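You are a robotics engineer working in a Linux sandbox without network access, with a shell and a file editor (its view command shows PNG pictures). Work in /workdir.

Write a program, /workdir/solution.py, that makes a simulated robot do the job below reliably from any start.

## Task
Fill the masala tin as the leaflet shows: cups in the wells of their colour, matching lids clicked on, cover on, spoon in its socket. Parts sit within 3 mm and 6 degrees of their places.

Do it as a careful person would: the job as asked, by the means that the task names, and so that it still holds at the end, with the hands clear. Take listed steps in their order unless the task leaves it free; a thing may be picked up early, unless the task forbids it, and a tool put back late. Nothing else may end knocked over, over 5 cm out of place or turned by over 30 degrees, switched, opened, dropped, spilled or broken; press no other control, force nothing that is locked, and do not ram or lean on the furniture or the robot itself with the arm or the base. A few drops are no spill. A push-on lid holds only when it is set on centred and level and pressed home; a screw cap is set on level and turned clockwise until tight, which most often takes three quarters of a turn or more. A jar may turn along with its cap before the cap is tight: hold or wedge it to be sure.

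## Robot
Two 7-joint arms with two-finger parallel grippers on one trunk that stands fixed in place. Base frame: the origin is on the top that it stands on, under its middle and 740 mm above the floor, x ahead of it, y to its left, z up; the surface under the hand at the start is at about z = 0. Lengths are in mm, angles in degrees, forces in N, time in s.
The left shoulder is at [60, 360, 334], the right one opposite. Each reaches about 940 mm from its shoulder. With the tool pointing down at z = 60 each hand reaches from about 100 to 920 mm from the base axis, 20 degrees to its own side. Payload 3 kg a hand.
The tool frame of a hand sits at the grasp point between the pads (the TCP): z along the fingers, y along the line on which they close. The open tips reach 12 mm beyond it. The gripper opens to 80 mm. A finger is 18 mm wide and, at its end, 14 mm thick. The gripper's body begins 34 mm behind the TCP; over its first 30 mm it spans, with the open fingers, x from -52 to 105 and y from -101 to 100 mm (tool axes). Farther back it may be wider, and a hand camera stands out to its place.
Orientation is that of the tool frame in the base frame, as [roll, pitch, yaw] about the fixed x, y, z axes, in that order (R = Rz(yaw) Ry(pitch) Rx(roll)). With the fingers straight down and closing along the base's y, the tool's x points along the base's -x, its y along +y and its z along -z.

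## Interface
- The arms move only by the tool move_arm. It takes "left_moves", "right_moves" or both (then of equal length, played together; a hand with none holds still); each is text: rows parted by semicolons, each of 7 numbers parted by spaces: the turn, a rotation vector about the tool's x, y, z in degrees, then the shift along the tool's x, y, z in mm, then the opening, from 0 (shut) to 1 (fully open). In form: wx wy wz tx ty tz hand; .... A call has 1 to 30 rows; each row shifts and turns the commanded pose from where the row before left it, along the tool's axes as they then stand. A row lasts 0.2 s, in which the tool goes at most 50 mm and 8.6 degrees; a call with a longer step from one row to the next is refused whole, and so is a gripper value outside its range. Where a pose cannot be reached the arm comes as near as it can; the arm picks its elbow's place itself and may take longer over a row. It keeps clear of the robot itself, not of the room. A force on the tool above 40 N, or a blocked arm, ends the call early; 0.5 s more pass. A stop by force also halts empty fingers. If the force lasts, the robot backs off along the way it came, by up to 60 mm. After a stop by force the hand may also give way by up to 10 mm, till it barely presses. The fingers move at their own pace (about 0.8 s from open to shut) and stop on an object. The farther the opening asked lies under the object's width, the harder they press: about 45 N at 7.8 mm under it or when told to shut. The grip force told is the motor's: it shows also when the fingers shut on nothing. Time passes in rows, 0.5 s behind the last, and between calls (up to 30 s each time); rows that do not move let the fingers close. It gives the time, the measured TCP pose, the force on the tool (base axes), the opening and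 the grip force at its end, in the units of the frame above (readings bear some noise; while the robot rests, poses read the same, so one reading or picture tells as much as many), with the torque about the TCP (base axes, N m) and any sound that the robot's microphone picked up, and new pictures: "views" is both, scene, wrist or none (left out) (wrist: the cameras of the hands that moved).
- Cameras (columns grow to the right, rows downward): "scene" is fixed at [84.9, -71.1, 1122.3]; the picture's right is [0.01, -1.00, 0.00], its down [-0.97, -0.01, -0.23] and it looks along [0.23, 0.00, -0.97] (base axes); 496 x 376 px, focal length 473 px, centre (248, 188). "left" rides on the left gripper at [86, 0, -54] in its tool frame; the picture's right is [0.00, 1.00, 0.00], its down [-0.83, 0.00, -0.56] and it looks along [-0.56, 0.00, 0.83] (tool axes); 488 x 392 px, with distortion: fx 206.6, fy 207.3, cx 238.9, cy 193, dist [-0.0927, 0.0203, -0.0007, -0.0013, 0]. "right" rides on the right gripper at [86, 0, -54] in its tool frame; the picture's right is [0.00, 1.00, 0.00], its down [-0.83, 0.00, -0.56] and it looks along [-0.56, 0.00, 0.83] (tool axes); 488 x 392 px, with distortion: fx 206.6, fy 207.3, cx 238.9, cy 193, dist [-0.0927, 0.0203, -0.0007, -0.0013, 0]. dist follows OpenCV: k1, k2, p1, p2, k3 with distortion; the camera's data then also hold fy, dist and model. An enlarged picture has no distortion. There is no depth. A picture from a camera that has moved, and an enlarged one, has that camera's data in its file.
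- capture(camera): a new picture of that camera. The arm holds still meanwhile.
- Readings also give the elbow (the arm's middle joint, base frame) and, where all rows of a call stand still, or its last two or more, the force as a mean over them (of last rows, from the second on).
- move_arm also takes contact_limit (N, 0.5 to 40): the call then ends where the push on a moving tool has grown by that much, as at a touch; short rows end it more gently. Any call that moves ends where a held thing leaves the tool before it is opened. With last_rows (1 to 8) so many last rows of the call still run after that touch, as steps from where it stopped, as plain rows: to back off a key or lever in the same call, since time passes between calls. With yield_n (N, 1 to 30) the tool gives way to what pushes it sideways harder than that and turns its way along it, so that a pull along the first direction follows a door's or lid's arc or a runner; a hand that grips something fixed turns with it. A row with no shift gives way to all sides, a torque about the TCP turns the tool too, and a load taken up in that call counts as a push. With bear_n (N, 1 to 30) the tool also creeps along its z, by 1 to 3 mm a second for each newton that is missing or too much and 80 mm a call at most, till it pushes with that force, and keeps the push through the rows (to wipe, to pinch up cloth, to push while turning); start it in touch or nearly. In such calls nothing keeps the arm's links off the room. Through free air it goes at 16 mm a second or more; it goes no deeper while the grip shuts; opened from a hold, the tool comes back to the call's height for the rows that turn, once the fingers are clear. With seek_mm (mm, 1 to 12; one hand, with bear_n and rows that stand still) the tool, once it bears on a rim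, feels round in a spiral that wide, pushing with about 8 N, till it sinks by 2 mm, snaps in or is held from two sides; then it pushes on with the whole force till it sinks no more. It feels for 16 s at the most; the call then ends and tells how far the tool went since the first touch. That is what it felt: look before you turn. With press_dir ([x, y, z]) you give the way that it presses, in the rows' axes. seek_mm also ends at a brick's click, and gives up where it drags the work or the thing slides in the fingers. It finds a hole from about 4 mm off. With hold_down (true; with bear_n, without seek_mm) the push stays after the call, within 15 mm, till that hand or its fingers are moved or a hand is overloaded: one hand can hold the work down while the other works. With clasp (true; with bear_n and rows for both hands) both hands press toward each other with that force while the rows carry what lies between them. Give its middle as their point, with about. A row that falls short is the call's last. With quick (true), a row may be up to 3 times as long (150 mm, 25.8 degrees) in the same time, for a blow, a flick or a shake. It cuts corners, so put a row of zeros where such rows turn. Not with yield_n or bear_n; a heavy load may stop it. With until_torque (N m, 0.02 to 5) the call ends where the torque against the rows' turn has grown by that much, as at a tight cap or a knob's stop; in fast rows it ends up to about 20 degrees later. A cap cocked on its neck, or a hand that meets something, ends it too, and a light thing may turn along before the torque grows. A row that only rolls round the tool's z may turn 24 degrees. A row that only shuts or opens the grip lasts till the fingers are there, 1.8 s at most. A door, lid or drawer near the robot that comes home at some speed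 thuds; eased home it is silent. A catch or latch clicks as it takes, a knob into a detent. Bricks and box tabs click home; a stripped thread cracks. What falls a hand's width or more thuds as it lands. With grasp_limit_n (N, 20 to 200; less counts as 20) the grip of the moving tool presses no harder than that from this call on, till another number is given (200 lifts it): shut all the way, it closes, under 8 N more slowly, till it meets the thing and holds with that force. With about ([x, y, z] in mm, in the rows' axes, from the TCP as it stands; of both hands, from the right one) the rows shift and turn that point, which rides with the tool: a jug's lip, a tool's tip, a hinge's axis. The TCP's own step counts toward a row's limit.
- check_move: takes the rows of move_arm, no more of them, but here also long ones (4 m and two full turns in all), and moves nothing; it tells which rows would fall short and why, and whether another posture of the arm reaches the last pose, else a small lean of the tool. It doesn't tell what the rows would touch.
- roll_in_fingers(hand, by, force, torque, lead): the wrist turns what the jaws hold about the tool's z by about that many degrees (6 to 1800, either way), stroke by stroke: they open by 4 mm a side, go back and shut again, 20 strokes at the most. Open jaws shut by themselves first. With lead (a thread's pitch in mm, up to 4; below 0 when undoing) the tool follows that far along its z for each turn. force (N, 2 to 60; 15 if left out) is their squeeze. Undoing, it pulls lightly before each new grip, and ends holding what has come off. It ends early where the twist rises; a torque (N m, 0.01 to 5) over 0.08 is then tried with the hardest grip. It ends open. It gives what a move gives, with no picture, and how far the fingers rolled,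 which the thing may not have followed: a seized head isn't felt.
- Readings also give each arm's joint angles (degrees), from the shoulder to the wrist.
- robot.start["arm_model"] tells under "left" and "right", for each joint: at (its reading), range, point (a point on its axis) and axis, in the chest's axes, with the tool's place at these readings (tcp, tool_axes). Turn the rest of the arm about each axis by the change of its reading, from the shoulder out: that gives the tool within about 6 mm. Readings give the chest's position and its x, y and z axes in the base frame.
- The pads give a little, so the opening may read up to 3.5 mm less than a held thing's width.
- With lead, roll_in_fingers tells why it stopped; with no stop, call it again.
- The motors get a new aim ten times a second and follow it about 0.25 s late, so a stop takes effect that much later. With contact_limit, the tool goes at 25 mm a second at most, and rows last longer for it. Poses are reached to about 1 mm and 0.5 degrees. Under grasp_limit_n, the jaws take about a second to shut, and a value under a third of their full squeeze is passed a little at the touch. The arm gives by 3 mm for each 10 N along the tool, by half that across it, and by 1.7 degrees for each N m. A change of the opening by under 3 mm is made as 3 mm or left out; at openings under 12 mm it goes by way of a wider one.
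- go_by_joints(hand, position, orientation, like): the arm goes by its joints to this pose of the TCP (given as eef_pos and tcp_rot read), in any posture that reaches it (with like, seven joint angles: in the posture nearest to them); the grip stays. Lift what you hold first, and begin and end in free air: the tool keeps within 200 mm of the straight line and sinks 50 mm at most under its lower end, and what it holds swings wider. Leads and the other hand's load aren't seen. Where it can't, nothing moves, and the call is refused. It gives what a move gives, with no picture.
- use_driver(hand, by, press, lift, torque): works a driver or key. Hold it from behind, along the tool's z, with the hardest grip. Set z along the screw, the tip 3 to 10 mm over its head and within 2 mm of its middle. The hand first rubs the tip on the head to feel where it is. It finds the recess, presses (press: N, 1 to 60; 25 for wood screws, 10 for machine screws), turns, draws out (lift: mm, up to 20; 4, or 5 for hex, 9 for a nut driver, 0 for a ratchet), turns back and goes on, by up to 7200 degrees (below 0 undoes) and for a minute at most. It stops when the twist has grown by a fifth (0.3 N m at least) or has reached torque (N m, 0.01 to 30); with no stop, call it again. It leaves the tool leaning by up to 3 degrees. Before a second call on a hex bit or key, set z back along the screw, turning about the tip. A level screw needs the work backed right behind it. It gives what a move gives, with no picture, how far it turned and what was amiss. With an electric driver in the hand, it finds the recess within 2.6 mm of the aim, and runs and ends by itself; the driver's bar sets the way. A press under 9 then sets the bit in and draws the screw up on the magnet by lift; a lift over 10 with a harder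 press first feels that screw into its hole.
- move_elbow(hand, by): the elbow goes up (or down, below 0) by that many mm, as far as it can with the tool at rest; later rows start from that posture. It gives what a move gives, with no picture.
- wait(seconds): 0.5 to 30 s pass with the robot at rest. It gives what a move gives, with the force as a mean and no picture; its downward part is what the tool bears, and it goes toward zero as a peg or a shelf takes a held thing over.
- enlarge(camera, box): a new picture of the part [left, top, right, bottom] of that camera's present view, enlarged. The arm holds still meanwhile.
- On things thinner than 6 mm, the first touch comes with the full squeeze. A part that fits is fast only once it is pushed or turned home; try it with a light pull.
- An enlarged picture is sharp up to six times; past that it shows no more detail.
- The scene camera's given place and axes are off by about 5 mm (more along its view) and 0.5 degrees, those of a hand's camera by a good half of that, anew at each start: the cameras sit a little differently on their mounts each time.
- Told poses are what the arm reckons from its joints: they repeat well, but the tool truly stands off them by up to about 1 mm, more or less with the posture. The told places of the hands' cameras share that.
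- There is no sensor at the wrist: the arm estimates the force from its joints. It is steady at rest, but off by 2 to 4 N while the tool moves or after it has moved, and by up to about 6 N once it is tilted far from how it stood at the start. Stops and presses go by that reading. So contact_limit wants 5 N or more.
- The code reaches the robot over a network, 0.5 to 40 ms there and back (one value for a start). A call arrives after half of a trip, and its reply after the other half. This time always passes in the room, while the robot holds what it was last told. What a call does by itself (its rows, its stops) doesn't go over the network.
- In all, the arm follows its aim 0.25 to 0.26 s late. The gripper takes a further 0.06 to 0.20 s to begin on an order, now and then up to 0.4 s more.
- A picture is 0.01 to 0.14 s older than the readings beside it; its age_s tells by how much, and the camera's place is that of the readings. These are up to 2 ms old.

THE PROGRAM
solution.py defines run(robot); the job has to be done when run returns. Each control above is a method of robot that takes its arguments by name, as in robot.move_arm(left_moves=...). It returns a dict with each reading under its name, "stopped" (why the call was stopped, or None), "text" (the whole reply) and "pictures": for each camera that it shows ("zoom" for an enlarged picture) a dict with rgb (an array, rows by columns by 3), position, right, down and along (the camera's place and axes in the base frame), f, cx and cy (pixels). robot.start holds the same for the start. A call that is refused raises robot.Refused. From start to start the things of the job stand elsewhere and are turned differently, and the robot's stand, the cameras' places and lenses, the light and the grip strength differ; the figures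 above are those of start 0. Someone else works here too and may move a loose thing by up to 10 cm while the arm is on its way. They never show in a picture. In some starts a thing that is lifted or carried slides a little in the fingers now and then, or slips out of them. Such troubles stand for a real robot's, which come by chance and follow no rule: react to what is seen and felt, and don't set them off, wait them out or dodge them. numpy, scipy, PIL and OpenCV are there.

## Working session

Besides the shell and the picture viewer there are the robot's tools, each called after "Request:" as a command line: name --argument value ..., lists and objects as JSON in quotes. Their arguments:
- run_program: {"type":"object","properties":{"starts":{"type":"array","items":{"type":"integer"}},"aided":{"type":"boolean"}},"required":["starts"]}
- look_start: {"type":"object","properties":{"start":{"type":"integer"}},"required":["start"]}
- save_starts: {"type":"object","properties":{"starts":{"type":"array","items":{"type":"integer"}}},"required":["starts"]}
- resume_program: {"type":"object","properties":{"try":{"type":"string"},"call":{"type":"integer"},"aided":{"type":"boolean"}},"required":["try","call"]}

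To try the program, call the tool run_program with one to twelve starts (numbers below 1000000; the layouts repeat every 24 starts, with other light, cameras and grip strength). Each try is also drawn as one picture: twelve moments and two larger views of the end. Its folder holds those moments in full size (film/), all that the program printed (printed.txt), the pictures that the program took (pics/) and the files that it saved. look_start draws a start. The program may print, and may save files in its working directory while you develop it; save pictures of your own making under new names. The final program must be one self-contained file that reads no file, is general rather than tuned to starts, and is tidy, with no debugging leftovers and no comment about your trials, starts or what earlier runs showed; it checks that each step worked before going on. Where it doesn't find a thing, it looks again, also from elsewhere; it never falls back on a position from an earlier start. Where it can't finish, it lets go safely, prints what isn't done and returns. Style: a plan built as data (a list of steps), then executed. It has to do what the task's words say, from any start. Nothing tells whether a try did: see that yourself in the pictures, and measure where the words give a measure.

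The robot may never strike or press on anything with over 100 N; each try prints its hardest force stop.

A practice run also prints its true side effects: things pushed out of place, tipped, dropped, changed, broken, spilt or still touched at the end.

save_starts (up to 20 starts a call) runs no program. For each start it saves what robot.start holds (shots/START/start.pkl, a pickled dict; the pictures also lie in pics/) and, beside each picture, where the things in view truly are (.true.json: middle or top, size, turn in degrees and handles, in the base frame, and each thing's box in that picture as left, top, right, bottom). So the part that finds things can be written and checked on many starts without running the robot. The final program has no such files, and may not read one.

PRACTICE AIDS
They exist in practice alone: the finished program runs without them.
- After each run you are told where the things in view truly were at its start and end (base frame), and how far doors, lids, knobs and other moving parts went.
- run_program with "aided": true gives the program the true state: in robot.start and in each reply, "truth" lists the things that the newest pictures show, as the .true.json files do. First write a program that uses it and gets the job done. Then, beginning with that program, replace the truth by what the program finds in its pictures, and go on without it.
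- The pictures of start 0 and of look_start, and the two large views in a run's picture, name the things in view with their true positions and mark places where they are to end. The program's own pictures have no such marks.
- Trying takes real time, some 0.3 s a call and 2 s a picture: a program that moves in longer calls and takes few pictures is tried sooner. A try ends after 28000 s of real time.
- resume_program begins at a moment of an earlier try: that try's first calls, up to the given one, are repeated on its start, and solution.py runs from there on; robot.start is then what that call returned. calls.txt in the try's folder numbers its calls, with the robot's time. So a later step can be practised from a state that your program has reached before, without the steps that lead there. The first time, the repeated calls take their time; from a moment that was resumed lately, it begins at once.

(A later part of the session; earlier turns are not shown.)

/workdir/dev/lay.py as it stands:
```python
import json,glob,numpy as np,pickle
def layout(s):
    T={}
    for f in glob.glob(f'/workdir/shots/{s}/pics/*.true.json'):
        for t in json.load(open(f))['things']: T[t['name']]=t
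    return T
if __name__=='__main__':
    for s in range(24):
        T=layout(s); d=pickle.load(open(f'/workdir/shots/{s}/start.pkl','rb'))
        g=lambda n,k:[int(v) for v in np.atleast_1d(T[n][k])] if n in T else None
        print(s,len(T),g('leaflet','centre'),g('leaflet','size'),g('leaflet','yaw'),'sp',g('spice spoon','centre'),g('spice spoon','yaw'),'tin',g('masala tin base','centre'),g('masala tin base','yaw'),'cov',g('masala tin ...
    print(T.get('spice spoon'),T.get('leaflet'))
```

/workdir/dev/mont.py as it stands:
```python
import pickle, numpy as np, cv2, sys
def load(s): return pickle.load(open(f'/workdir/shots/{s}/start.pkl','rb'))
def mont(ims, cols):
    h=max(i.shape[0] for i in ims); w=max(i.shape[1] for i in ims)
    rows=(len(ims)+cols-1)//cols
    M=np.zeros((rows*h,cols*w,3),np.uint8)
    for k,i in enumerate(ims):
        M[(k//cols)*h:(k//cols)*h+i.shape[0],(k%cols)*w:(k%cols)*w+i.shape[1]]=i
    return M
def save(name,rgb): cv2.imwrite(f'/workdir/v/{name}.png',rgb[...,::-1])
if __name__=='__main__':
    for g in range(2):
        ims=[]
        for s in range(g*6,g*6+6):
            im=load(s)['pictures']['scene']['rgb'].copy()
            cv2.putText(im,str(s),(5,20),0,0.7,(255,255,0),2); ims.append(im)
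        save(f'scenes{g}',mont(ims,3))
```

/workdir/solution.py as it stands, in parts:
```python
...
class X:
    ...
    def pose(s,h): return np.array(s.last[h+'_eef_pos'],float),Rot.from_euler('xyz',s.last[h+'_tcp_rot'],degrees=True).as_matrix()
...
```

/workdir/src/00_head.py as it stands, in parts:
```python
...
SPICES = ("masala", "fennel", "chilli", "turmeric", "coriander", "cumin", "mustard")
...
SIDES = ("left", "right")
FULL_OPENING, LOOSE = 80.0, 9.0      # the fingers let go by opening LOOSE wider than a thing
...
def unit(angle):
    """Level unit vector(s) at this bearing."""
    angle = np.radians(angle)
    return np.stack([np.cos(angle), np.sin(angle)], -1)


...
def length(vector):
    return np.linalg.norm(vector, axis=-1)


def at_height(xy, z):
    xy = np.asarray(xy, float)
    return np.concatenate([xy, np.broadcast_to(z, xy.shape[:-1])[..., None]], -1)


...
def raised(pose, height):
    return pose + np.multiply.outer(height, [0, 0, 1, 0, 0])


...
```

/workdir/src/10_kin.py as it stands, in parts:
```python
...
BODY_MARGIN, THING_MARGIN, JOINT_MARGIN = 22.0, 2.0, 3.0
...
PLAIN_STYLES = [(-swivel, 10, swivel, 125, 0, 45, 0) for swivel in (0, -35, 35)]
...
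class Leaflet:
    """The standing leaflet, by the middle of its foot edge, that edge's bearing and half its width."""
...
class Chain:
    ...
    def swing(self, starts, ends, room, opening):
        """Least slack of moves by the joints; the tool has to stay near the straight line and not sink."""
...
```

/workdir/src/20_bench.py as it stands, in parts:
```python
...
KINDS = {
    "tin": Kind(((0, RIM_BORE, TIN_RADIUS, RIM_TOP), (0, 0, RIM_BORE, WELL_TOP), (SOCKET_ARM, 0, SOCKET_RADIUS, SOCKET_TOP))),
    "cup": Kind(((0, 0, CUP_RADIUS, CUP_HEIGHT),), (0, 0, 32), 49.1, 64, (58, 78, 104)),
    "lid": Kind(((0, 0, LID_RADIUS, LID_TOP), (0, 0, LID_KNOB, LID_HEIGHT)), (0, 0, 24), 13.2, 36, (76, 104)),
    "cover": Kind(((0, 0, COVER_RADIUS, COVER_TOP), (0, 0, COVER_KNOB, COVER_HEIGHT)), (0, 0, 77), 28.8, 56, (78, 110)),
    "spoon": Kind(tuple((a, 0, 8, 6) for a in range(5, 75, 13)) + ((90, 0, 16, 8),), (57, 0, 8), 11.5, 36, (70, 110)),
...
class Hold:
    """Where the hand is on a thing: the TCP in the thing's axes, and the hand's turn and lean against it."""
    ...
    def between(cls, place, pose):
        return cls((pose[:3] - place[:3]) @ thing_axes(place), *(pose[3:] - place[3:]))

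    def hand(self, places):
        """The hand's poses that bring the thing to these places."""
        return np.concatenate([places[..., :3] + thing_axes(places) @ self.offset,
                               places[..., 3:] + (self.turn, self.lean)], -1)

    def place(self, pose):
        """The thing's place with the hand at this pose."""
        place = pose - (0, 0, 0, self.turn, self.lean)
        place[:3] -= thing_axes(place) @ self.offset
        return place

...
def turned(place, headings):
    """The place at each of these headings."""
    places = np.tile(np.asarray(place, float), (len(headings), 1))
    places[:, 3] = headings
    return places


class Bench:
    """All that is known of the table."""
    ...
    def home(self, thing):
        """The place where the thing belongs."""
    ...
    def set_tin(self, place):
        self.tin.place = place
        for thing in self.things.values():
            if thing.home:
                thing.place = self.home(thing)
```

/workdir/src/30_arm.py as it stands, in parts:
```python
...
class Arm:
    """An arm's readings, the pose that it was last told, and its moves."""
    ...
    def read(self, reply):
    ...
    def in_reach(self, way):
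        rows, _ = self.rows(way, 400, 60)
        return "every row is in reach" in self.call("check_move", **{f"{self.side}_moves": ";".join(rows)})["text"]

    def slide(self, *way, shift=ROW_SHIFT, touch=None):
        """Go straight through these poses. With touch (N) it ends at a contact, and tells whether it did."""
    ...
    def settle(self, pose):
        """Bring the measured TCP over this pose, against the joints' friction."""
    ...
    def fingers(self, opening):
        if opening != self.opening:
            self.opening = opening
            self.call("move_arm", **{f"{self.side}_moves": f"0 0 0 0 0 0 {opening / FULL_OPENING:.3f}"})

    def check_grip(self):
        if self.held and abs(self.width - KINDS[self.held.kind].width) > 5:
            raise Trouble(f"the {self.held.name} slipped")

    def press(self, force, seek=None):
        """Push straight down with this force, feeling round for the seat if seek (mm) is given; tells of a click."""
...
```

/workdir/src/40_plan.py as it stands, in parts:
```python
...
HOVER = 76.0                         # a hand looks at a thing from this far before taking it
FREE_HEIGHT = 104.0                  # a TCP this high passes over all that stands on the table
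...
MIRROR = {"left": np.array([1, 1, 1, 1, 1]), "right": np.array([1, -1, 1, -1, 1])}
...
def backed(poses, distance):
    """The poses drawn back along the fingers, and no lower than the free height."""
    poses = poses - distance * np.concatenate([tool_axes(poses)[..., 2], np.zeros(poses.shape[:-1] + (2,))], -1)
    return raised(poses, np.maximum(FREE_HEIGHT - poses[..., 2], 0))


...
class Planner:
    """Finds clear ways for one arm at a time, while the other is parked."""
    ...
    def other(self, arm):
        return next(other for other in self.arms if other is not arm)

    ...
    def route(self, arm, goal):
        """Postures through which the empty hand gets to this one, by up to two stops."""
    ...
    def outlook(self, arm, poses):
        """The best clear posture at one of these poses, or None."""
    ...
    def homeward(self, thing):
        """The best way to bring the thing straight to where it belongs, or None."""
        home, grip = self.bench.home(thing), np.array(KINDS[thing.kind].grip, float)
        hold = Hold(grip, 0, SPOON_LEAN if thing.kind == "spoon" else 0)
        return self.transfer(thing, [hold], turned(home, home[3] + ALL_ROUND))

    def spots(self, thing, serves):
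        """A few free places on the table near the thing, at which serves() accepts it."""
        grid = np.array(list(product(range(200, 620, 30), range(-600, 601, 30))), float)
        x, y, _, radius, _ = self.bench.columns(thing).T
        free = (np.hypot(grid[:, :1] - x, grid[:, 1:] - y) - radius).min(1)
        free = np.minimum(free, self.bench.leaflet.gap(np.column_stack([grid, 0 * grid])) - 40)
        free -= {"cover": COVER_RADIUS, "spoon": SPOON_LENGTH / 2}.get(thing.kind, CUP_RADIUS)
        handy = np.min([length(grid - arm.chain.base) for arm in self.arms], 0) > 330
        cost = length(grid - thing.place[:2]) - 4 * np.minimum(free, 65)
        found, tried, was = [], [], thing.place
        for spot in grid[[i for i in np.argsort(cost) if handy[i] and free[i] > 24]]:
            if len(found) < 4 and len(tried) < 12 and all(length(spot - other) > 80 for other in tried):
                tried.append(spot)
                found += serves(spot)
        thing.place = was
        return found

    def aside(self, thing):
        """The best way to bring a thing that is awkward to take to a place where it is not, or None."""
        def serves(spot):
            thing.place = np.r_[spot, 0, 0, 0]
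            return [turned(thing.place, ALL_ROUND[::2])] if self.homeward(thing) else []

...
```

```bash
cd /workdir; python3 - <<'E'
s=open('src/40_plan.py').read()
a=s.index('        handy = np.min('); b=s.index('        thing.place = was')
s=s[:a]+'''        reach = np.array([length(grid - arm.chain.base) for arm in self.arms])
        order = np.argsort(length(grid - thing.place[:2]) - 4 * np.minimum(free, 65))
        found, tried, was = [], [], thing.place
        for handy in (reach < 640) & (reach.min(0) > 330) & (free > 24):
            enough, most = len(found) + 2, len(tried) + 7
            for spot in grid[order[handy[order]]]:
                if len(found) < enough and len(tried) < most and all(length(spot - other) > 70 for other in tried):
                    tried.append(spot)
                    found += serves(spot)
'''+s[b:]
s=s.replace('"""A few free places on the table near the thing, at which serves() accepts it."""','"""What serves() makes of a few free spots on the table near the thing, some within each arm\'s reach."""')
open('src/40_plan.py','w').write(s)
E
cd dev; export OMP_NUM_THREADS=1; (python3 p1.py 0 1 2 3 4 5 6 7 8 9 10 11 > /tmp/a.txt &  python3 p1.py 12 13 14 15 16 17 18 19 20 21 22 23 > /tmp/b.txt; wait); cat /tmp/a.txt /tmp/b.txt | sed 's/T22.0 //g; s/ \././g'
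```

```text
0 25s....... <lid[ 174. -455.]:55r m29/1> <lid[ 102. -239.]:-30l m14/2>... <lid[ 41. 118.]:15r m27/2>.
1 39s 15/2. <cup[233. 539.]:30l m44/1> <cup[241. 424.]:30r m27/2>..... <lid[104.  37.]:15l m38/2> 21/2 <lid[ 237. -292.]:15l m52/2> <lid[342. 530.]:15l m51/1>.
2 22s.. 8/1.... <lid[ 493. -330.]:0r m55/1>... <lid[ 232. -555.]:30r m32/1> <lid[224. 282.]:-15r m49/2> <cover[ 427. -556.]:0r m49/1>
3 39s. <cup[298. 350.]:15r m52/2> <cup[293. 424.]:30l m41/1>... <cup[198. 453.]:45l m26/1>. <lid[ 197. -236.]:15l m51/2> <lid[168. 255.]:-15r m28/2>.. <lid[350. 496.]:15l m50/1>.
4 12s.......... <lid[ 127. -228.]:-15l m22/2>..
5 56s.... <cup[509. 344.]:0l m55/1> <cup[463. 560.]:0l m55/1> <lid[ 115. -187.]:15l m48/2> <lid[ 195. -352.]:-30l m32/2> <lid[315. 434.]:30l m45/1>. <lid[92. 11.]:-30l m33/2> <lid[290. 541.]:15l m42/1>.
6 25s....... <lid[ 200. -284.]:-15l m44/2> <lid[ 205. -407.]:-15l m23/2> <lid[168. 244.]:-15r m45/2> <lid[344. 387.]:15l m39/1>...
7 25s. <cup[228. 314.]:-15r m40/2> <cup[123. 210.]:-15r m49/2>..... <lid[ 205. -501.]:45r m34/1> <lid[189. 116.]:0r m55/2>....
8 14s....... <lid[ 123. -187.]:15l m52/2> 7/2.. <lid[ 235. -552.]:30r m45/1>..
9 16s...... <cup[105. 216.]:-15r m35/2> <lid[ 242. -529.]:30r m41/1> <lid[ 229. -421.]:15l m41/2>.....
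10 18s. <cup[135.  81.]:0r m55/2>..... <lid[ 122. -248.]:55l m15/2>... <lid[225. 218.]:0r m54/2>.
11 21s.... <cup[443. 449.]:0l m54/1>..... <lid[243. 458.]:30l m21/1>...
12 29s <cup[242. 456.]:45l m40/1>.... <cup[242. 336.]:-15r m28/2>.. <lid[ 142. -251.]:-30l m31/2>.....
13 20s............ <lid[270. 374.]:30l m25/1> <cover[ 330. -436.]:15l m48/2>
14 34s <cup[358. 402.]:15l m45/1> <cup[260. 407.]:30r m42/2>.... <cup[414. 474.]:0l m55/1>. <lid[ 120. -200.]:15l m31/2> 24/1 <lid[177. 277.]:-30r m33/2> <lid[151. -90.]:0l m55/2> <lid[380. 581.]:0l m44/1>.
15 23s....... <lid[ 220. -450.]:45r m31/1> <lid[ 167. -540.]:30r m23/1> <lid[124. 208.]:-15r m49/2>. <lid[ 180. -229.]:15l m50/2>..
16 22s....... <lid[ 226. -374.]:-15l m49/2> <lid[ 118. -244.]:-30l m18/2> <lid[ 59. 151.]:15r m41/2> <lid[234. 364.]:30r m29/2>...
17 24s.. <cup[223. 506.]:30l m30/1> <cup[226. 277.]:-15r m48/2> <cup[308. 388.]:15r m52/2>...... <lid[ 161. -251.]:-15l m23/2>..
18 11s...... <cup[173. 206.]:15r m52/2> <lid[ 247. -471.]:30r m28/1>... <lid[ 179. -251.]:-15l m46/2>..
19 33s. <cup[346. 505.]:15l m50/1> <cup[308. 375.]:15r m52/2>... <cup[649. 308.]:15l m51/1>. <lid[ 165. -225.]:-15l m49/2> <lid[155. 196.]:15r m51/2>. 12/2..
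20 9s... <cup[ 43. 234.]:55l m4/2>.... <lid[ 206. -298.]:-15l m45/2>.....
21 17s...... <cup[ 49. 150.]:15r m38/2>. <lid[ 140. -246.]:-30l m33/2> <lid[143. 238.]:-15r m22/2> <lid[248. 385.]:30r m46/2>...
22 19s...... <cup[ 88. 222.]:-30r m43/2> <lid[ 224. -435.]:30l m26/2> <lid[ 173. -277.]:55r m22/1>.....
23 19s.. <cup[129. 193.]:15r m47/2>.... <lid[ 179. -324.]:55l m5/2> <lid[ 273. -525.]:30r m43/1>.. <lid[ 270. -431.]:15l m40/2>..
```

```bash
cd /workdir; cat > dev/aid.py <<'E'
import pickle, time, zlib
def log(*a):
    s=' '.join(str(np.round(x,1).tolist()) if isinstance(x,np.ndarray) else (f'{x:.1f}' if isinstance(x,float) else str(x)) for x in a)
    open('log.txt','a').write(s+'\n')
def extra(r): return [l for l in r['text'].split('\n') if not l.startswith(('t:','left_','right_','chest','left joints','right joints','pictures'))]
def proj(p,P):
    d=np.array(P,float)-p['position']; z=d@p['along']
    x,y=(d@p['right'])/z,(d@p['down'])/z
    k=p['dist']; r2=x*x+y*y; f=1+k[0]*r2+k[1]*r2*r2
    return np.array([p['cx']+p['f']*x*f,p['cy']+p['fy']*y*f])
_call=Arm.call
def call(self,control,**k):
    t0=time.time(); r=_call(self,control,**k)
    if 'truth' in r:
        t=r['truth']; t=t['things'] if isinstance(t,dict) else t
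        TRUTH.update({x['name']:x for x in t}); SEEN[:]=[x['name'] for x in t]
    if control in('move_arm','go_by_joints'):
        log('     ',self.side[0],control[:4],r['t'],f'{time.time()-t0:.1f}s',self.measured,'F',self.force,'w',self.width,{a:b for a,b in k.items() if a in('contact_limit','bear_n','seek_mm')} or '',extra(r) or '')
    return r
Arm.call=call; TRUTH={}; SEEN=[]; D=[]
class Aid:
    def __init__(s,robot):
        s.robot=robot; s.arms=[Arm(robot,x) for x in SIDES]; s.bench=Bench(); s.planner=Planner(s.arms,s.bench)
        t=robot.start['truth']; TRUTH.update({x['name']:x for x in (t['things'] if isinstance(t,dict) else t)})
    def shot(s,tag,arm,at=None,zoom=None):
        if at is None: r=arm.call('capture',camera=arm.side)
        else:
            c=proj(s.wide,at); h=np.array([244,196])/zoom; c=np.clip(c,h,[488,392]-h)
            r=arm.call('enlarge',camera=arm.side,box=[int(v) for v in np.r_[c-h,c+h]])
        p=dict(list(r['pictures'].values())[0])
        if at is None: s.wide=p
        q=dict(p); q['rgb']=cv2.imencode('.png',p['rgb'])[1]
        with open('d.pkl','ab') as f: pickle.dump(dict(tag=tag,side=arm.side,pose=arm.measured,axes=arm.axes,width=arm.width,joints=[a.joints for a in s.arms],pic=q,truth=dict(TRUTH),seen=list(SEEN),held=arm.held and arm.held.name,hold=arm.hold and (arm.hold.offset,arm.hold.turn,arm.hold.lean),home=[t.name for t in s.bench.things.values() if t.home]),f)
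        s.update()
    def update(s):
        b=s.bench
        for n,t in TRUTH.items():
            c=np.array(t['centre'][:2])
            if n=='masala tin base': b.set_tin(np.r_[c-14.5*unit(t['yaw']),0,t['yaw'],0])
            elif n=='leaflet': b.leaflet=Leaflet(c-85*unit(t['yaw']+90),t['yaw']+180,215)
            else:
                th=b.things[{'masala tin cover':'cover','spice spoon':'spoon'}.get(n,n)]
                if th.home or any(a.held is th for a in s.arms): continue
                th.place=np.r_[c-52*unit(-90),6,-90,0] if th.kind=='spoon' else np.r_[c,0,0,0]
    def go(s,arm,posture,opening=None):
        o=s.planner.other(arm)
        if np.abs(o.joints-s.planner.parked[o]).max()>10:
            for q in s.planner.route(o,s.planner.parked[o]): o.swing(q)
        if opening: arm.fingers(opening)
        for q in s.planner.route(arm,posture): arm.swing(q)
    def survey(s):
        for a in s.arms: a.slide(np.r_[min(a.pose[0],440),a.pose[1],340,0,0])
        for a in s.arms:
            for y in (130,480):
                for p in (0,34):
                    q=s.planner.outlook(a,np.array([[410,y,340,0,p]])*MIRROR[a.side]); s.go(a,q); s.shot('survey',a)
    def calibrate(s,a):
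        tin=s.bench.tin.place
        for h,z,p in ((0,130,0),(90,130,0),(180,130,0),(270,130,0),(45,220,15)):
            q=s.planner.outlook(a,np.array([[*(tin[:2]-20*unit(h+d)),z+dz,h+d,p] for dz in (0,50,100) for d in (0,20,-20)]))
            if q is None: log('no calib',a.side,h); continue
            s.go(a,q); s.shot('calib',a); s.shot('calibz',a,at_height(tin[:2],15),1.6)
    def take(s,t,tr):
        a=tr.arm; K=KINDS[t.kind]; log('take',t.name,a.side,t.place,'lean',tr.hold.lean,'h',tr.heading,'merit',tr.merit)
        s.go(a,tr.posture,K.opening); was=t.place.copy(); s.shot('hover '+t.name,a)
        if length(was-t.place)>6: log('## MOVED',t.name,was,t.place); return False
        s.shot('hoverz '+t.name,a,t.place[:3]+(0,0,25),1.6 if t.kind=='cover' else 3.5)
        g=tr.hold.hand(turned(t.place,[tr.heading]))[0]; dh=360*round((a.pose[3]-g[3])/360); g[3]+=dh; way=tr.way+(0,0,0,dh,0)
        if not a.in_reach([g,*way[:-1]]): log('## not in reach',t.name); s.planner.failed.append((a,g)); return False
        a.slide(backed(g,HOVER))
        if a.slide(g,touch=8): log('## BUMP',t.name); s.shot('bump',a); a.slide(backed(g,HOVER)); return False
        a.fingers(0); log('  width',a.width); a.held=t; a.hold=Hold.between(np.r_[t.place[:3],g[3]-tr.hold.turn,0],a.measured); a.check_grip(); t.place=None
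        a.slide(way[0],shift=25); a.slide(*way[1:3]); s.way=way
        return True
    def drop(s,a,lift=True):
        t=a.held; a.held=None; t.place=a.hold.place(a.measured); a.hold=None
        a.fingers(KINDS[t.kind].width+LOOSE); a.slide(raised(a.pose,max(30,FREE_HEIGHT-a.pose[2])),shift=25)
    def tell(s,t):
        n={'cover':'masala tin cover','spoon':'spice spoon'}.get(t.name,t.name); x=TRUTH[n]; return x['centre'],x['tilt'],x['foot_top_z']
    def fetch(s,t):
        for k in range(6):
            tr=s.planner.homeward(t); direct=tr is not None
            tr=tr or s.planner.aside(t)
            ok=s.take(t,tr); s.planner.styles,s.planner.margin=PLAIN_STYLES,BODY_MARGIN
            if not ok: continue
            if direct: return tr.arm
            a=tr.arm; s.shot('aside '+t.name,a); a.slide(raised(s.way[3],12),shift=20); a.slide(raised(s.way[3],-4),touch=6); s.drop(a); s.shot('left '+t.name,a); log('## aside',t.name,s.tell(t))
E
cat > dev/e7.py <<'E'
def run(robot):
    s=Aid(robot); s.survey(); rng=np.random.default_rng(int(abs(robot.start['left_eef_pos'][0])))
    for a in s.arms: s.calibrate(a)
    offs=dict(zip(SPICES,(0,1,1.5,2,2.5,3,4)))
    for n in [x+' cup' for x in SPICES]+[x+' lid' for x in SPICES]+['cover']:
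        t=s.bench.things[n]; a=s.fetch(t); home=s.bench.home(t); home[3]=s.way[3][3]
        a.slide(raised(s.way[3],KINDS[t.kind].heights[0]-home[2]))
        s.shot('over '+n,a); s.shot('overz '+n,a,home[:3]+(0,0,40),1.5 if t.kind=='cover' else 2.2)
        tn='masala tin cover' if n=='cover' else n
        log('  held truth',s.tell(t),'model',a.hold.place(a.measured))
        off=offs.get(t.spice,2)*unit(rng.uniform(0,360)); home[:2]+=off
        goal=a.hold.hand(home); entry={'cup':10,'lid':7,'cover':15}[t.kind]
        a.slide(raised(goal,entry+12),shift=20); a.settle(raised(goal,entry+4)); m0=a.measured.copy()
        hit=a.slide(raised(a.pose,-entry-8),touch=8)
        log('##',n,a.side[0],'off',off,'settle',(m0-goal)[:2],'end',(a.measured-goal)[:3],'F',a.force)
        if a.measured[2]-goal[2]>(2.5 if t.kind!='lid' else 3):
            sn=a.press(12 if t.kind!='lid' else 28,5); log('##    seek',sn,(a.measured-goal)[:3],a.force)
        elif t.kind=='lid':
            sn=a.press(28); log('##    press',sn,(a.measured-goal)[:3],a.force)
        a.slide(raised(a.pose,max(0,a.force[2])*.3))
        s.drop(a); t.home=True; s.shot('after '+n,a); s.shot('afterz '+n,a,home[:3]+(0,0,25),1.5 if t.kind=='cover' else 3); log('##    ->',s.tell(t),s.bench.home(t)[:2],TRUTH['masala tin base']['centre'])
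E
cat > dev/mk.sh <<'E'
#!/bin/bash
cd /workdir; cat src/00_head.py src/10_kin.py src/20_bench.py src/30_arm.py src/40_plan.py dev/aid.py "$@" > solution.py
E
chmod +x dev/mk.sh; dev/mk.sh dev/e7.py; python3 -c "import solution"
```

```text
(no output)
```

Request:
run_program --starts '[18]' --aided true

```text
start 18: the program crashed; ended at 175 s after 155 calls; force stops 0; side effects: none; picture: runs/012_start18/film.png
truly, at the start (base frame, mm): masala tin base middle [359.0, -141.0, 18.0], turned -90.0 degrees; masala cup middle [368.0, 160.0, 21.0], turned 103.0 degrees; turmeric cup middle [511.0, 97.0, 21.0], turned 42.0 degrees; chilli cup middle [276.0, 255.0, 21.0], turned -108.0 degrees; fennel cup middle [298.0, 73.0, 21.0], turned 72.0 degrees; mustard cup middle [173.0, 206.0, 21.0], turned -60.0 degrees; cumin cup middle [365.0, 351.0, 21.0], turned -75.0 degrees; coriander cup middle [603.0, 220.0, 21.0], turned -136.0 degrees; masala tin cover middle [493.0, -439.0, 43.0], turned -89.0 degrees; spice spoon middle [533.0, -102.0, 6.0], turned 167.0 degrees; masala lid middle [247.0, -471.0, 12.0], turned 102.0 degrees; turmeric lid middle [286.0, 177.0, 12.0], turned -169.0 degrees; chilli lid middle [195.0, 111.0, 12.0], turned -35.0 degrees; fennel lid middle [80.0, -109.0, 12.0], turned 28.0 degrees; mustard lid middle [472.0, 238.0, 12.0], turned -85.0 degrees; cumin lid middle [179.0, -251.0, 12.0], turned 1.0 degrees
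truly, at the end (base frame, mm): masala tin base middle [359.0, -141.0, 18.0], turned -90.0 degrees; masala cup middle [360.0, -126.0, 25.0], turned 103.0 degrees; turmeric cup middle [427.0, -127.0, 25.0], turned 102.0 degrees; chilli cup middle [393.0, -187.0, 25.0], turned -108.0 degrees; fennel cup middle [324.0, -186.0, 25.0], turned 57.0 degrees; coriander cup middle [603.0, 220.0, 21.0], turned -136.0 degrees; masala tin cover middle [493.0, -439.0, 43.0], turned -89.0 degrees; spice spoon middle [533.0, -102.0, 6.0], turned 167.0 degrees; masala lid middle [247.0, -471.0, 12.0], turned 102.0 degrees; turmeric lid middle [286.0, 177.0, 12.0], turned -169.0 degrees; chilli lid middle [195.0, 111.0, 12.0], turned -35.0 degrees; fennel lid middle [80.0, -109.0, 12.0], turned 28.0 degrees; mustard lid middle [472.0, 238.0, 12.0], turned -85.0 degrees; cumin lid middle [179.0, -251.0, 12.0], turned 1.0 degrees; coriander lid middle [165.0, -34.0, 12.0], turned 137.0 degrees; leaflet middle [707.0, -79.0, 133.0], turned -88.0 degrees
Traceback (most recent call last):
  File "solution.py", line 819, in run
    t=s.bench.things[n]; a=s.fetch(t); home=s.bench.home(t); home[3]=s.way[3][3]
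                           ~~~~~~~^^^
  File "solution.py", line 810, in fetch
    ok=s.take(t,tr); s.planner.styles,s.planner.margin=PLAIN_STYLES,BODY_MARGIN
  File "solution.py", line 790, in take
    a=tr.arm; K=KINDS[t.kind]; log('take',t.name,a.side,t.place,'lean',tr.hold.lean,'h',tr.heading,'merit',tr.merit)
      ^^^^^^
AttributeError: 'NoneType' object has no attribute 'arm'
```

```bash
cd /workdir; grep -v '^      ' runs/012_start18/log.txt; sed -n 30,62p runs/012_start18/log.txt | cut -c1-200; tail -3 runs/012_start18/log.txt
```

```text
take masala cup left [368.0, 160.0, 0.0, 0.0, 0.0] lean 0 h 285 merit 50.0
  width 49.0
  held truth ([359.0, -126.0, 79.0], 0, [58.0, 100.0]) model [358.8, -127.1, 58.1, 285.2, 0.0]
## masala cup l off [0.0, 0.0] settle [0.6, -0.2] end [0.9, -0.6, -0.1] F [0.3, 1.4, 1.3]
##    -> ([360.0, -126.0, 25.0], 0, [4.0, 46.0]) [359.0, -126.5] [359.0, -141.0, 18.0]
take fennel cup left [298.0, 73.0, 0.0, 0.0, 0.0] lean 0 h 270 merit 49.5
  width 48.0
  held truth ([324.0, -187.0, 78.0], 0, [57.0, 99.0]) model [323.4, -186.3, 57.4, 255.0, 0.0]
## fennel cup l off [-0.8, 0.5] settle [0.1, -0.2] end [0.0, -0.3, 0.0] F [-0.7, 1.7, 1.9]
##    -> ([324.0, -186.0, 25.0], 0, [4.0, 46.0]) [324.5, -186.3] [359.0, -141.0, 18.0]
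take chilli cup right [276.0, 255.0, 0.0, 0.0, 0.0] lean 0 h 135 merit 49.9
  width 49.0
  held truth ([393.0, -186.0, 79.0], 0, [58.0, 100.0]) model [392.5, -186.4, 57.6, 495.0, 0.0]
## chilli cup r off [-0.8, -1.3] settle [-0.6, 0.2] end [0.4, 0.2, -0.1] F [0.3, 1.1, 0.2]
##    -> ([393.0, -187.0, 25.0], 0, [4.0, 46.0]) [393.5, -186.3] [359.0, -141.0, 18.0]
take turmeric cup left [511.0, 97.0, 0.0, 0.0, 0.0] lean 0 h 315 merit 48.4
  width 49.0
  held truth ([429.0, -126.0, 78.0], 0, [57.0, 100.0]) model [429.0, -126.8, 57.7, 375.1, -0.3]
## turmeric cup l off [-1.2, -1.6] settle [0.4, -0.5] end [0.5, -0.3, -0.5] F [-0.3, 1.9, 2.7]
##    -> ([427.0, -127.0, 25.0], 0, [4.0, 46.0]) [428.0, -126.5] [359.0, -141.0, 18.0]
      l go_b 76.8 1.4s [367.7, 160.2, 107.8, 284.9, 0.0] F [1.1, 1.7, 1.4] w 63.9  
      l move 77.7 0.3s [368.5, 160.1, 108.0, 285.0, -0.0] F [0.3, 1.4, 0.9] w 63.9  
      l move 81.2 1.5s [368.0, 160.2, 32.0, 285.0, -0.0] F [-1.2, 0.7, 1.9] w 63.9 {'contact_limit': 8} 
      l move 82.7 1.0s [368.0, 160.2, 32.0, 285.0, -0.0] F [-1.3, 0.8, 1.9] w 49.0  
  width 49.0
      l move 83.8 0.9s [367.9, 160.1, 90.0, 285.0, 0.0] F [-0.9, 1.1, -0.9] w 49.0  
      l move 86.0 1.7s [358.7, -126.5, 89.2, 285.2, 0.1] F [0.1, 2.3, 0.3] w 49.0  
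      l move 86.7 0.6s [358.8, -126.9, 90.1, 285.2, 0.0] F [0.3, 1.8, -0.1] w 49.0  
  held truth ([359.0, -126.0, 79.0], 0, [58.0, 100.0]) model [358.8, -127.1, 58.1, 285.2, 0.0]
      l move 87.8 0.8s [359.4, -126.5, 58.0, 285.2, 0.0] F [-0.4, 1.0, 0.5] w 49.0  
      l move 88.5 0.6s [359.6, -126.8, 50.2, 285.2, 0.0] F [-0.4, 1.7, 2.5] w 49.0  
      l move 89.2 0.6s [358.4, -126.2, 49.3, 285.2, 0.0] F [-0.7, 1.4, 1.6] w 49.0  
      l move 90.0 0.6s [359.7, -126.4, 49.5, 285.2, 0.0] F [-0.6, 1.4, 0.9] w 49.0  
      l move 90.7 0.6s [358.3, -126.0, 50.0, 285.2, 0.0] F [-1.3, 1.2, 0.2] w 49.0  
      l move 91.5 0.6s [359.6, -126.5, 49.9, 285.2, 0.0] F [-1.7, 1.3, -0.6] w 49.0  
      l move 93.0 1.3s [359.9, -126.9, 35.9, 285.2, 0.0] F [0.3, 1.4, 1.3] w 49.0 {'contact_limit': 8} ["stopped in row 1 (left hand): the force on the tool changed by as much as was asked; the comman
## masala cup l off [0.0, 0.0] settle [0.6, -0.2] end [0.9, -0.6, -0.1] F [0.3, 1.4, 1.3]
      l move 93.8 0.8s [359.9, -126.9, 35.9, 285.2, 0.0] F [0.2, 1.3, 1.0] w 49.0  
      l move 94.7 0.6s [359.9, -126.7, 36.2, 285.2, 0.3] F [0.1, 0.6, 0.2] w 58.0  
      l move 95.8 0.5s [359.4, -126.4, 104.7, 285.2, 0.1] F [0.4, 1.3, -0.7] w 58.0  
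##    -> ([360.0, -126.0, 25.0], 0, [4.0, 46.0]) [359.0, -126.5] [359.0, -141.0, 18.0]
take fennel cup left [298.0, 73.0, 0.0, 0.0, 0.0] lean 0 h 270 merit 49.5
      l move 97.2 0.5s [359.4, -126.6, 104.3, 285.1, 0.1] F [0.3, 1.3, -0.6] w 64.2  
      l go_b 99.0 0.8s [297.7, 73.0, 107.8, 270.1, -0.1] F [0.0, 0.8, -0.2] w 64.2  
      l move 99.9 0.3s [297.9, 72.6, 107.7, 270.2, 0.0] F [0.1, 0.9, -0.1] w 64.2  
      l move 103.5 1.4s [298.7, 73.1, 32.1, 269.8, 0.0] F [0.4, 2.1, 0.9] w 64.2 {'contact_limit': 8} 
      l move 105.1 1.0s [298.6, 73.1, 32.0, 269.8, -0.0] F [0.6, 2.1, 1.0] w 48.0  
  width 48.0
      l move 106.2 1.1s [298.3, 73.3, 90.4, 269.8, 0.0] F [-0.3, 0.4, -0.6] w 48.0  
      l move 108.1 1.6s [323.6, -186.7, 89.1, 254.8, 0.0] F [-1.0, 2.0, -0.1] w 48.0  
      l move 108.9 0.6s [324.0, -186.4, 89.4, 254.8, 0.0] F [-0.8, 1.9, -0.1] w 48.0  
  held truth ([324.0, -187.0, 78.0], 0, [57.0, 99.0]) model [323.4, -186.3, 57.4, 255.0, 0.0]
      l move 109.9 0.8s [324.2, -186.3, 57.6, 254.9, -0.1] F [0.4, 2.0, 0.3] w 48.0  
      l move 173.3 0.7s [426.4, -127.3, 35.8, 375.3, 0.1] F [-0.9, 1.5, 1.5] w 58.0  
      l move 174.4 0.6s [426.1, -127.1, 104.0, 375.2, 0.1] F [0.3, 2.2, 1.0] w 58.0  
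##    -> ([427.0, -127.0, 25.0], 0, [4.0, 46.0]) [428.0, -126.5] [359.0, -141.0, 18.0]
```

```bash
cd /workdir/dev; cat > ds.py <<'E'
import pickle,cv2,numpy as np,glob
from mont import mont,save
def ds(run):
    f=open(glob.glob(f'/workdir/runs/{run}*/d.pkl')[0],'rb'); out=[]
    while True:
        try: d=pickle.load(f)
        except EOFError: return out
        d['pic']['rgb']=cv2.imdecode(d['pic']['rgb'],1); out.append(d)
E
python3 -c "
from ds import *
D=ds('012')
print([(d['tag'],len(d['seen']),'leaflet' in d['truth']) for d in D][:12], D[-1]['truth'].get('leaflet'))
save('a',mont([d['pic']['rgb'][::-1,::-1] for d in D if d['tag']=='survey'],4))
"
```

```text
[('survey', 16, False), ('survey', 16, False), ('survey', 16, False), ('survey', 16, False), ('survey', 16, False), ('survey', 16, False), ('survey', 16, False), ('survey', 16, False), ('calib', 16, False), ('calibz', 16, False), ('calib', 16, False), ('calibz', 16, False)] None
```

View /workdir/v/a.png

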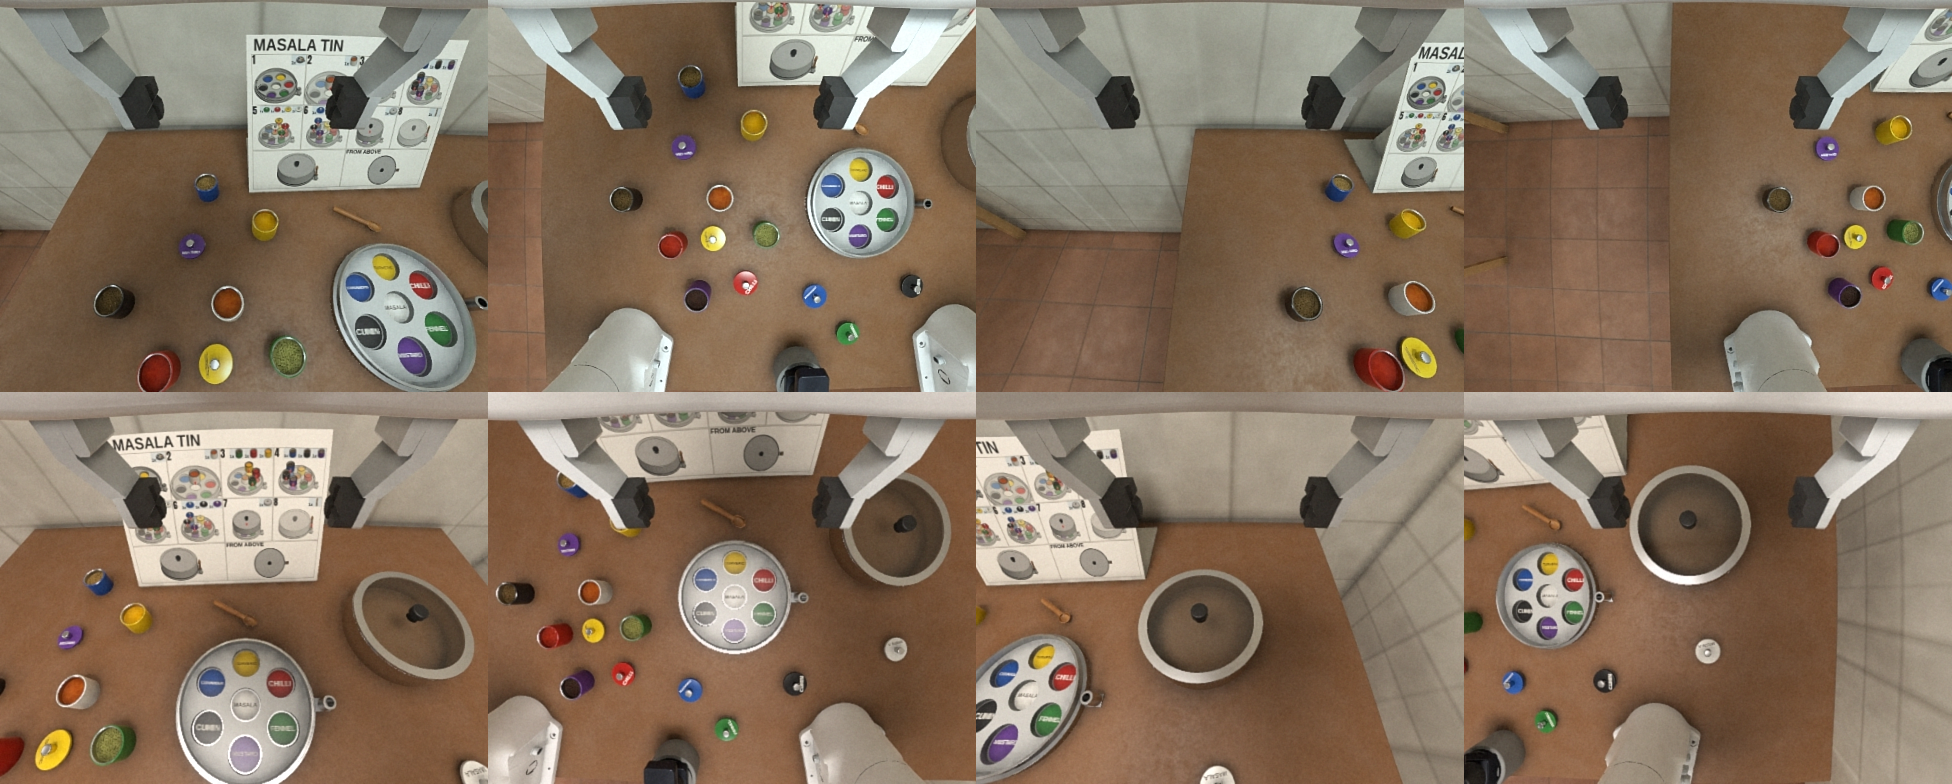

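```bash
cd /workdir; python3 - <<'E'
s=open('dev/aid.py').read()
s=s.replace("            if n=='masala tin base': b.set_tin(np.r_[c-14.5*unit(t['yaw']),0,t['yaw'],0])","            if n=='masala tin base':\n                b.set_tin(np.r_[c-14.5*unit(t['yaw']),0,t['yaw'],0])\n                if b.leaflet.half>1000: b.leaflet=Leaflet(np.array([605,c[1]+25]),90,235)")
s=s.replace("            elif n=='leaflet': b.leaflet=Leaflet(c-85*unit(t['yaw']+90),t['yaw']+180,215)","            elif n=='leaflet': pass")
s=s.replace("""            tr=tr or s.planner.aside(t)
""","""            tr=tr or s.planner.aside(t)
            if tr is None: log('## NO PLAN',t.name,t.place); s.planner.styles,s.planner.margin=PLAIN_STYLES,BODY_MARGIN; return None
""")
s=s.replace("    def fetch(s,t):\n","    def fetch(s,t):\n        if t.place is None: log('## unknown',t.name); return None\n")
open('dev/aid.py','w').write(s)
s=open('dev/e7.py').read()
s=s.replace("t=s.bench.things[n]; a=s.fetch(t); home","t=s.bench.things[n]\n        if t.kind=='lid' and not s.bench.things[t.spice+' cup'].home: continue\n        a=s.fetch(t)\n        if a is None: continue\n        home")
s=s.replace("a.settle(raised(goal,entry+4))","a.slide(raised(goal,entry+4),shift=10)").replace("(0,1,1.5,2,2.5,3,4)","(0,1.5,2,2.5,3,4,5)")
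open('dev/e7.py','w').write(s)
E
dev/mk.sh dev/e7.py; python3 -c "import solution"
```

```text
(no output)
```

Request:
run_program --starts '[18,22]' --aided true

```text
start 18: the program crashed; ended at 132 s after 109 calls; force stops 1, the hardest at 40 N; side effects: none; picture: runs/013_start18/film.png
truly, at the start (base frame, mm): masala tin base middle [359.0, -141.0, 18.0], turned -90.0 degrees; masala cup middle [368.0, 160.0, 21.0], turned 103.0 degrees; turmeric cup middle [511.0, 97.0, 21.0], turned 42.0 degrees; chilli cup middle [276.0, 255.0, 21.0], turned -108.0 degrees; fennel cup middle [298.0, 73.0, 21.0], turned 72.0 degrees; mustard cup middle [173.0, 206.0, 21.0], turned -60.0 degrees; cumin cup middle [365.0, 351.0, 21.0], turned -75.0 degrees; coriander cup middle [603.0, 220.0, 21.0], turned -136.0 degrees; masala tin cover middle [493.0, -439.0, 43.0], turned -89.0 degrees; spice spoon middle [533.0, -102.0, 6.0], turned 167.0 degrees; masala lid middle [247.0, -471.0, 12.0], turned 102.0 degrees; turmeric lid middle [286.0, 177.0, 12.0], turned -169.0 degrees; chilli lid middle [195.0, 111.0, 12.0], turned -35.0 degrees; fennel lid middle [80.0, -109.0, 12.0], turned 28.0 degrees; mustard lid middle [472.0, 238.0, 12.0], turned -85.0 degrees; cumin lid middle [179.0, -251.0, 12.0], turned 1.0 degrees
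truly, at the end (base frame, mm): masala tin base middle [359.0, -140.0, 18.0], turned -91.0 degrees; masala cup middle [358.0, -126.0, 25.0], turned 103.0 degrees; turmeric cup middle [511.0, 97.0, 21.0], turned 42.0 degrees; chilli cup middle [288.0, 254.0, 21.0], turned -116.0 degrees; fennel cup middle [323.0, -186.0, 25.0], turned 58.0 degrees; mustard cup middle [173.0, 206.0, 21.0], turned -60.0 degrees; cumin cup middle [365.0, 351.0, 21.0], turned -75.0 degrees; coriander cup middle [603.0, 220.0, 21.0], turned -136.0 degrees; masala tin cover middle [493.0, -439.0, 43.0], turned -89.0 degrees; spice spoon middle [533.0, -102.0, 6.0], turned 167.0 degrees; masala lid middle [247.0, -471.0, 12.0], turned 102.0 degrees; turmeric lid middle [286.0, 177.0, 12.0], turned -169.0 degrees; chilli lid middle [195.0, 111.0, 12.0], turned -35.0 degrees; fennel lid middle [80.0, -109.0, 12.0], turned 28.0 degrees; mustard lid middle [472.0, 238.0, 12.0], turned -85.0 degrees; cumin lid middle [179.0, -251.0, 12.0], turned 1.0 degrees
Traceback (most recent call last):
  File "solution.py", line 825, in run
    a=s.fetch(t)
  File "solution.py", line 814, in fetch
    ok=s.take(t,tr); s.planner.styles,s.planner.margin=PLAIN_STYLES,BODY_MARGIN
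  File "solution.py", line 801, in take
    a.slide(way[0],shift=25); a.slide(*way[1:3]); s.way=way
    ~~~~~~~^^^^^^^^^^^^^^^^^
  File "solution.py", line 495, in slide
    self.check_grip()
    ~~~~~~~~~~~~~~~^^
  File "solution.py", line 527, in check_grip
    raise Trouble(f"the {self.held.name} slipped")
<run_path>.Trouble: the chilli cup slipped

start 22: the program crashed; ended at 337 s after 268 calls; force stops 0; side effects: md lid masala is still touched; picture: runs/013_start22/film.png
truly, at the start (base frame, mm): masala tin base middle [343.0, -175.0, 18.0], turned -91.0 degrees; masala cup middle [307.0, 288.0, 21.0], turned -64.0 degrees; turmeric cup middle [571.0, 173.0, 21.0], turned 155.0 degrees; chilli cup middle [121.0, 27.0, 21.0], turned 119.0 degrees; fennel cup middle [456.0, 64.0, 21.0], turned -30.0 degrees; mustard cup middle [88.0, 222.0, 21.0], turned 178.0 degrees; cumin cup middle [503.0, -42.0, 21.0], turned -8.0 degrees; coriander cup middle [359.0, 47.0, 21.0], turned 53.0 degrees; masala tin cover middle [428.0, -493.0, 43.0], turned -15.0 degrees; spice spoon middle [550.0, -167.0, 6.0], turned -138.0 degrees; masala lid middle [224.0, -435.0, 12.0], turned 152.0 degrees; turmeric lid middle [169.0, -161.0, 12.0], turned 70.0 degrees; chilli lid middle [348.0, 166.0, 12.0], turned -19.0 degrees; fennel lid middle [173.0, -277.0, 12.0], turned 155.0 degrees; mustard lid middle [418.0, 268.0, 12.0], turned 130.0 degrees; coriander lid middle [279.0, 39.0, 12.0], turned 178.0 degrees
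truly, at the end (base frame, mm): masala tin base middle [343.0, -175.0, 18.0], turned -91.0 degrees; masala cup middle [345.0, -161.0, 25.0], turned 85.0 degrees; turmeric cup middle [413.0, -163.0, 25.0], turned -131.0 degrees; chilli cup middle [376.0, -221.0, 25.0], turned -168.0 degrees; fennel cup middle [307.0, -219.0, 25.0], turned -64.0 degrees; mustard cup middle [273.0, -158.0, 25.0], turned 102.0 degrees; cumin cup middle [309.0, -100.0, 25.0], turned 52.0 degrees; coriander cup middle [378.0, -101.0, 25.0], turned 36.0 degrees; masala tin cover middle [428.0, -493.0, 43.0], turned -15.0 degrees; spice spoon middle [550.0, -167.0, 6.0], turned -138.0 degrees; masala lid middle [345.0, -161.0, 52.0], turned 152.0 degrees; turmeric lid middle [169.0, -161.0, 12.0], turned 70.0 degrees; chilli lid middle [348.0, 166.0, 12.0], turned -19.0 degrees; fennel lid middle [173.0, -277.0, 12.0], turned 155.0 degrees; cumin lid middle [150.0, -642.0, 12.0], turned 123.0 degrees; coriander lid middle [279.0, 39.0, 12.0], turned 178.0 degrees
Traceback (most recent call last):
  File "solution.py", line 841, in run
    a.slide(raised(a.pose,max(0,a.force[2])*.3))
    ~~~~~~~^^^^^^^^^^^^^^^^^^^^^^^^^^^^^^^^^^^^^
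  File "solution.py", line 499, in slide
    raise Trouble(f"the {self.side} arm was held up: {reply['stopped'] or 'out of reach'}")
<run_path>.Trouble: the left arm was held up: out of reach
```

```bash
cd /workdir; for r in runs/013_*; do echo $r; grep '^##' $r/log.txt | cut -c1-150; done
```

```text
runs/013_start18
## masala cup l off [0.0, 0.0] settle [-0.3, -0.3] end [0.3, -0.7, -0.1] F [0.4, 1.6, 0.6]
##    -> ([358.0, -126.0, 25.0], 0, [4.0, 46.0]) [359.0, -126.5] [359.0, -141.0, 18.0]
## fennel cup l off [-1.3, 0.8] settle [0.4, -0.1] end [0.7, -0.8, 0.2] F [-0.5, 1.5, 0.3]
##    -> ([323.0, -186.0, 25.0], 0, [4.0, 46.0]) [323.7, -184.6] [359.0, -140.0, 18.0]
runs/013_start22
## masala cup r off [0.0, -0.0] settle [0.8, 0.4] end [1.1, 0.1, -0.8] F [-2.1, -1.3, 3.1]
##    -> ([344.0, -162.0, 25.0], 0, [4.0, 46.0]) [343.3, -160.5] [343.0, -175.0, 18.0]
## MOVED fennel cup [456.0, 64.0, 0.0, 0.0, 0.0] [473.0, 112.0, 0.0, 0.0, 0.0]
## fennel cup l off [-1.2, 0.9] settle [-0.2, -0.4] end [0.6, -0.6, -0.3] F [2.5, -1.7, 2.2]
##    -> ([307.0, -219.0, 25.0], 0, [4.0, 46.0]) [307.7, -219.6] [343.0, -175.0, 18.0]
## chilli cup r off [1.8, 0.9] settle [-0.5, 0.2] end [-0.3, -0.3, 8.4] F [0.5, -1.3, -0.3]
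##    seek False [-1.6, -0.8, -0.1] [-1.6, 0.3, -1.6]
##    -> ([376.0, -221.0, 25.0], 0, [4.0, 46.0]) [376.7, -220.9] [343.0, -175.0, 18.0]
## turmeric cup l off [0.7, -2.4] settle [-0.0, 0.5] end [0.4, 1.1, 0.1] F [0.3, 1.0, 1.3]
##    -> ([413.0, -163.0, 25.0], 0, [4.0, 46.0]) [412.2, -161.7] [343.0, -175.0, 18.0]
## coriander cup l off [-2.7, 1.3] settle [-0.3, 0.5] end [-0.3, 0.3, 9.8] F [0.6, -0.9, 2.9]
##    seek False [3.0, -1.9, -0.2] [0.2, 0.2, 3.2]
##    -> ([378.0, -101.0, 25.0], 0, [4.0, 46.0]) [378.8, -101.4] [343.0, -175.0, 18.0]
## cumin cup r off [-3.7, 1.6] settle [0.8, -1.5] end [0.3, -1.5, 9.5] F [-0.1, -0.9, -0.4]
##    seek False [3.3, -0.9, -0.4] [-2.1, -0.9, 1.7]
##    -> ([309.0, -100.0, 25.0], 0, [4.0, 46.0]) [309.8, -100.2] [343.0, -175.0, 18.0]
## aside mustard cup ([200.0, 60.0, 21.0], 0, [0.0, 42.0])
## mustard cup l off [-5.0, -0.3] settle [-0.8, -0.2] end [-0.6, -0.8, 9.7] F [1.2, -0.8, 2.2]
##    seek False [3.5, 1.5, 0.0] [1.1, -0.8, 2.4]
##    -> ([273.0, -158.0, 25.0], 0, [4.0, 46.0]) [274.3, -159.3] [343.0, -175.0, 18.0]
## aside masala lid ([408.0, 31.0, 12.0], 0, [0.0, 24.0])
## masala lid l off [0.0, 0.0] settle [0.1, 0.8] end [-0.2, -0.2, 1.9] F [0.1, -1.6, 1.7]
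##    press True [0.6, -1.4, -1.8] [-3.6, 5.6, 28.2]
```

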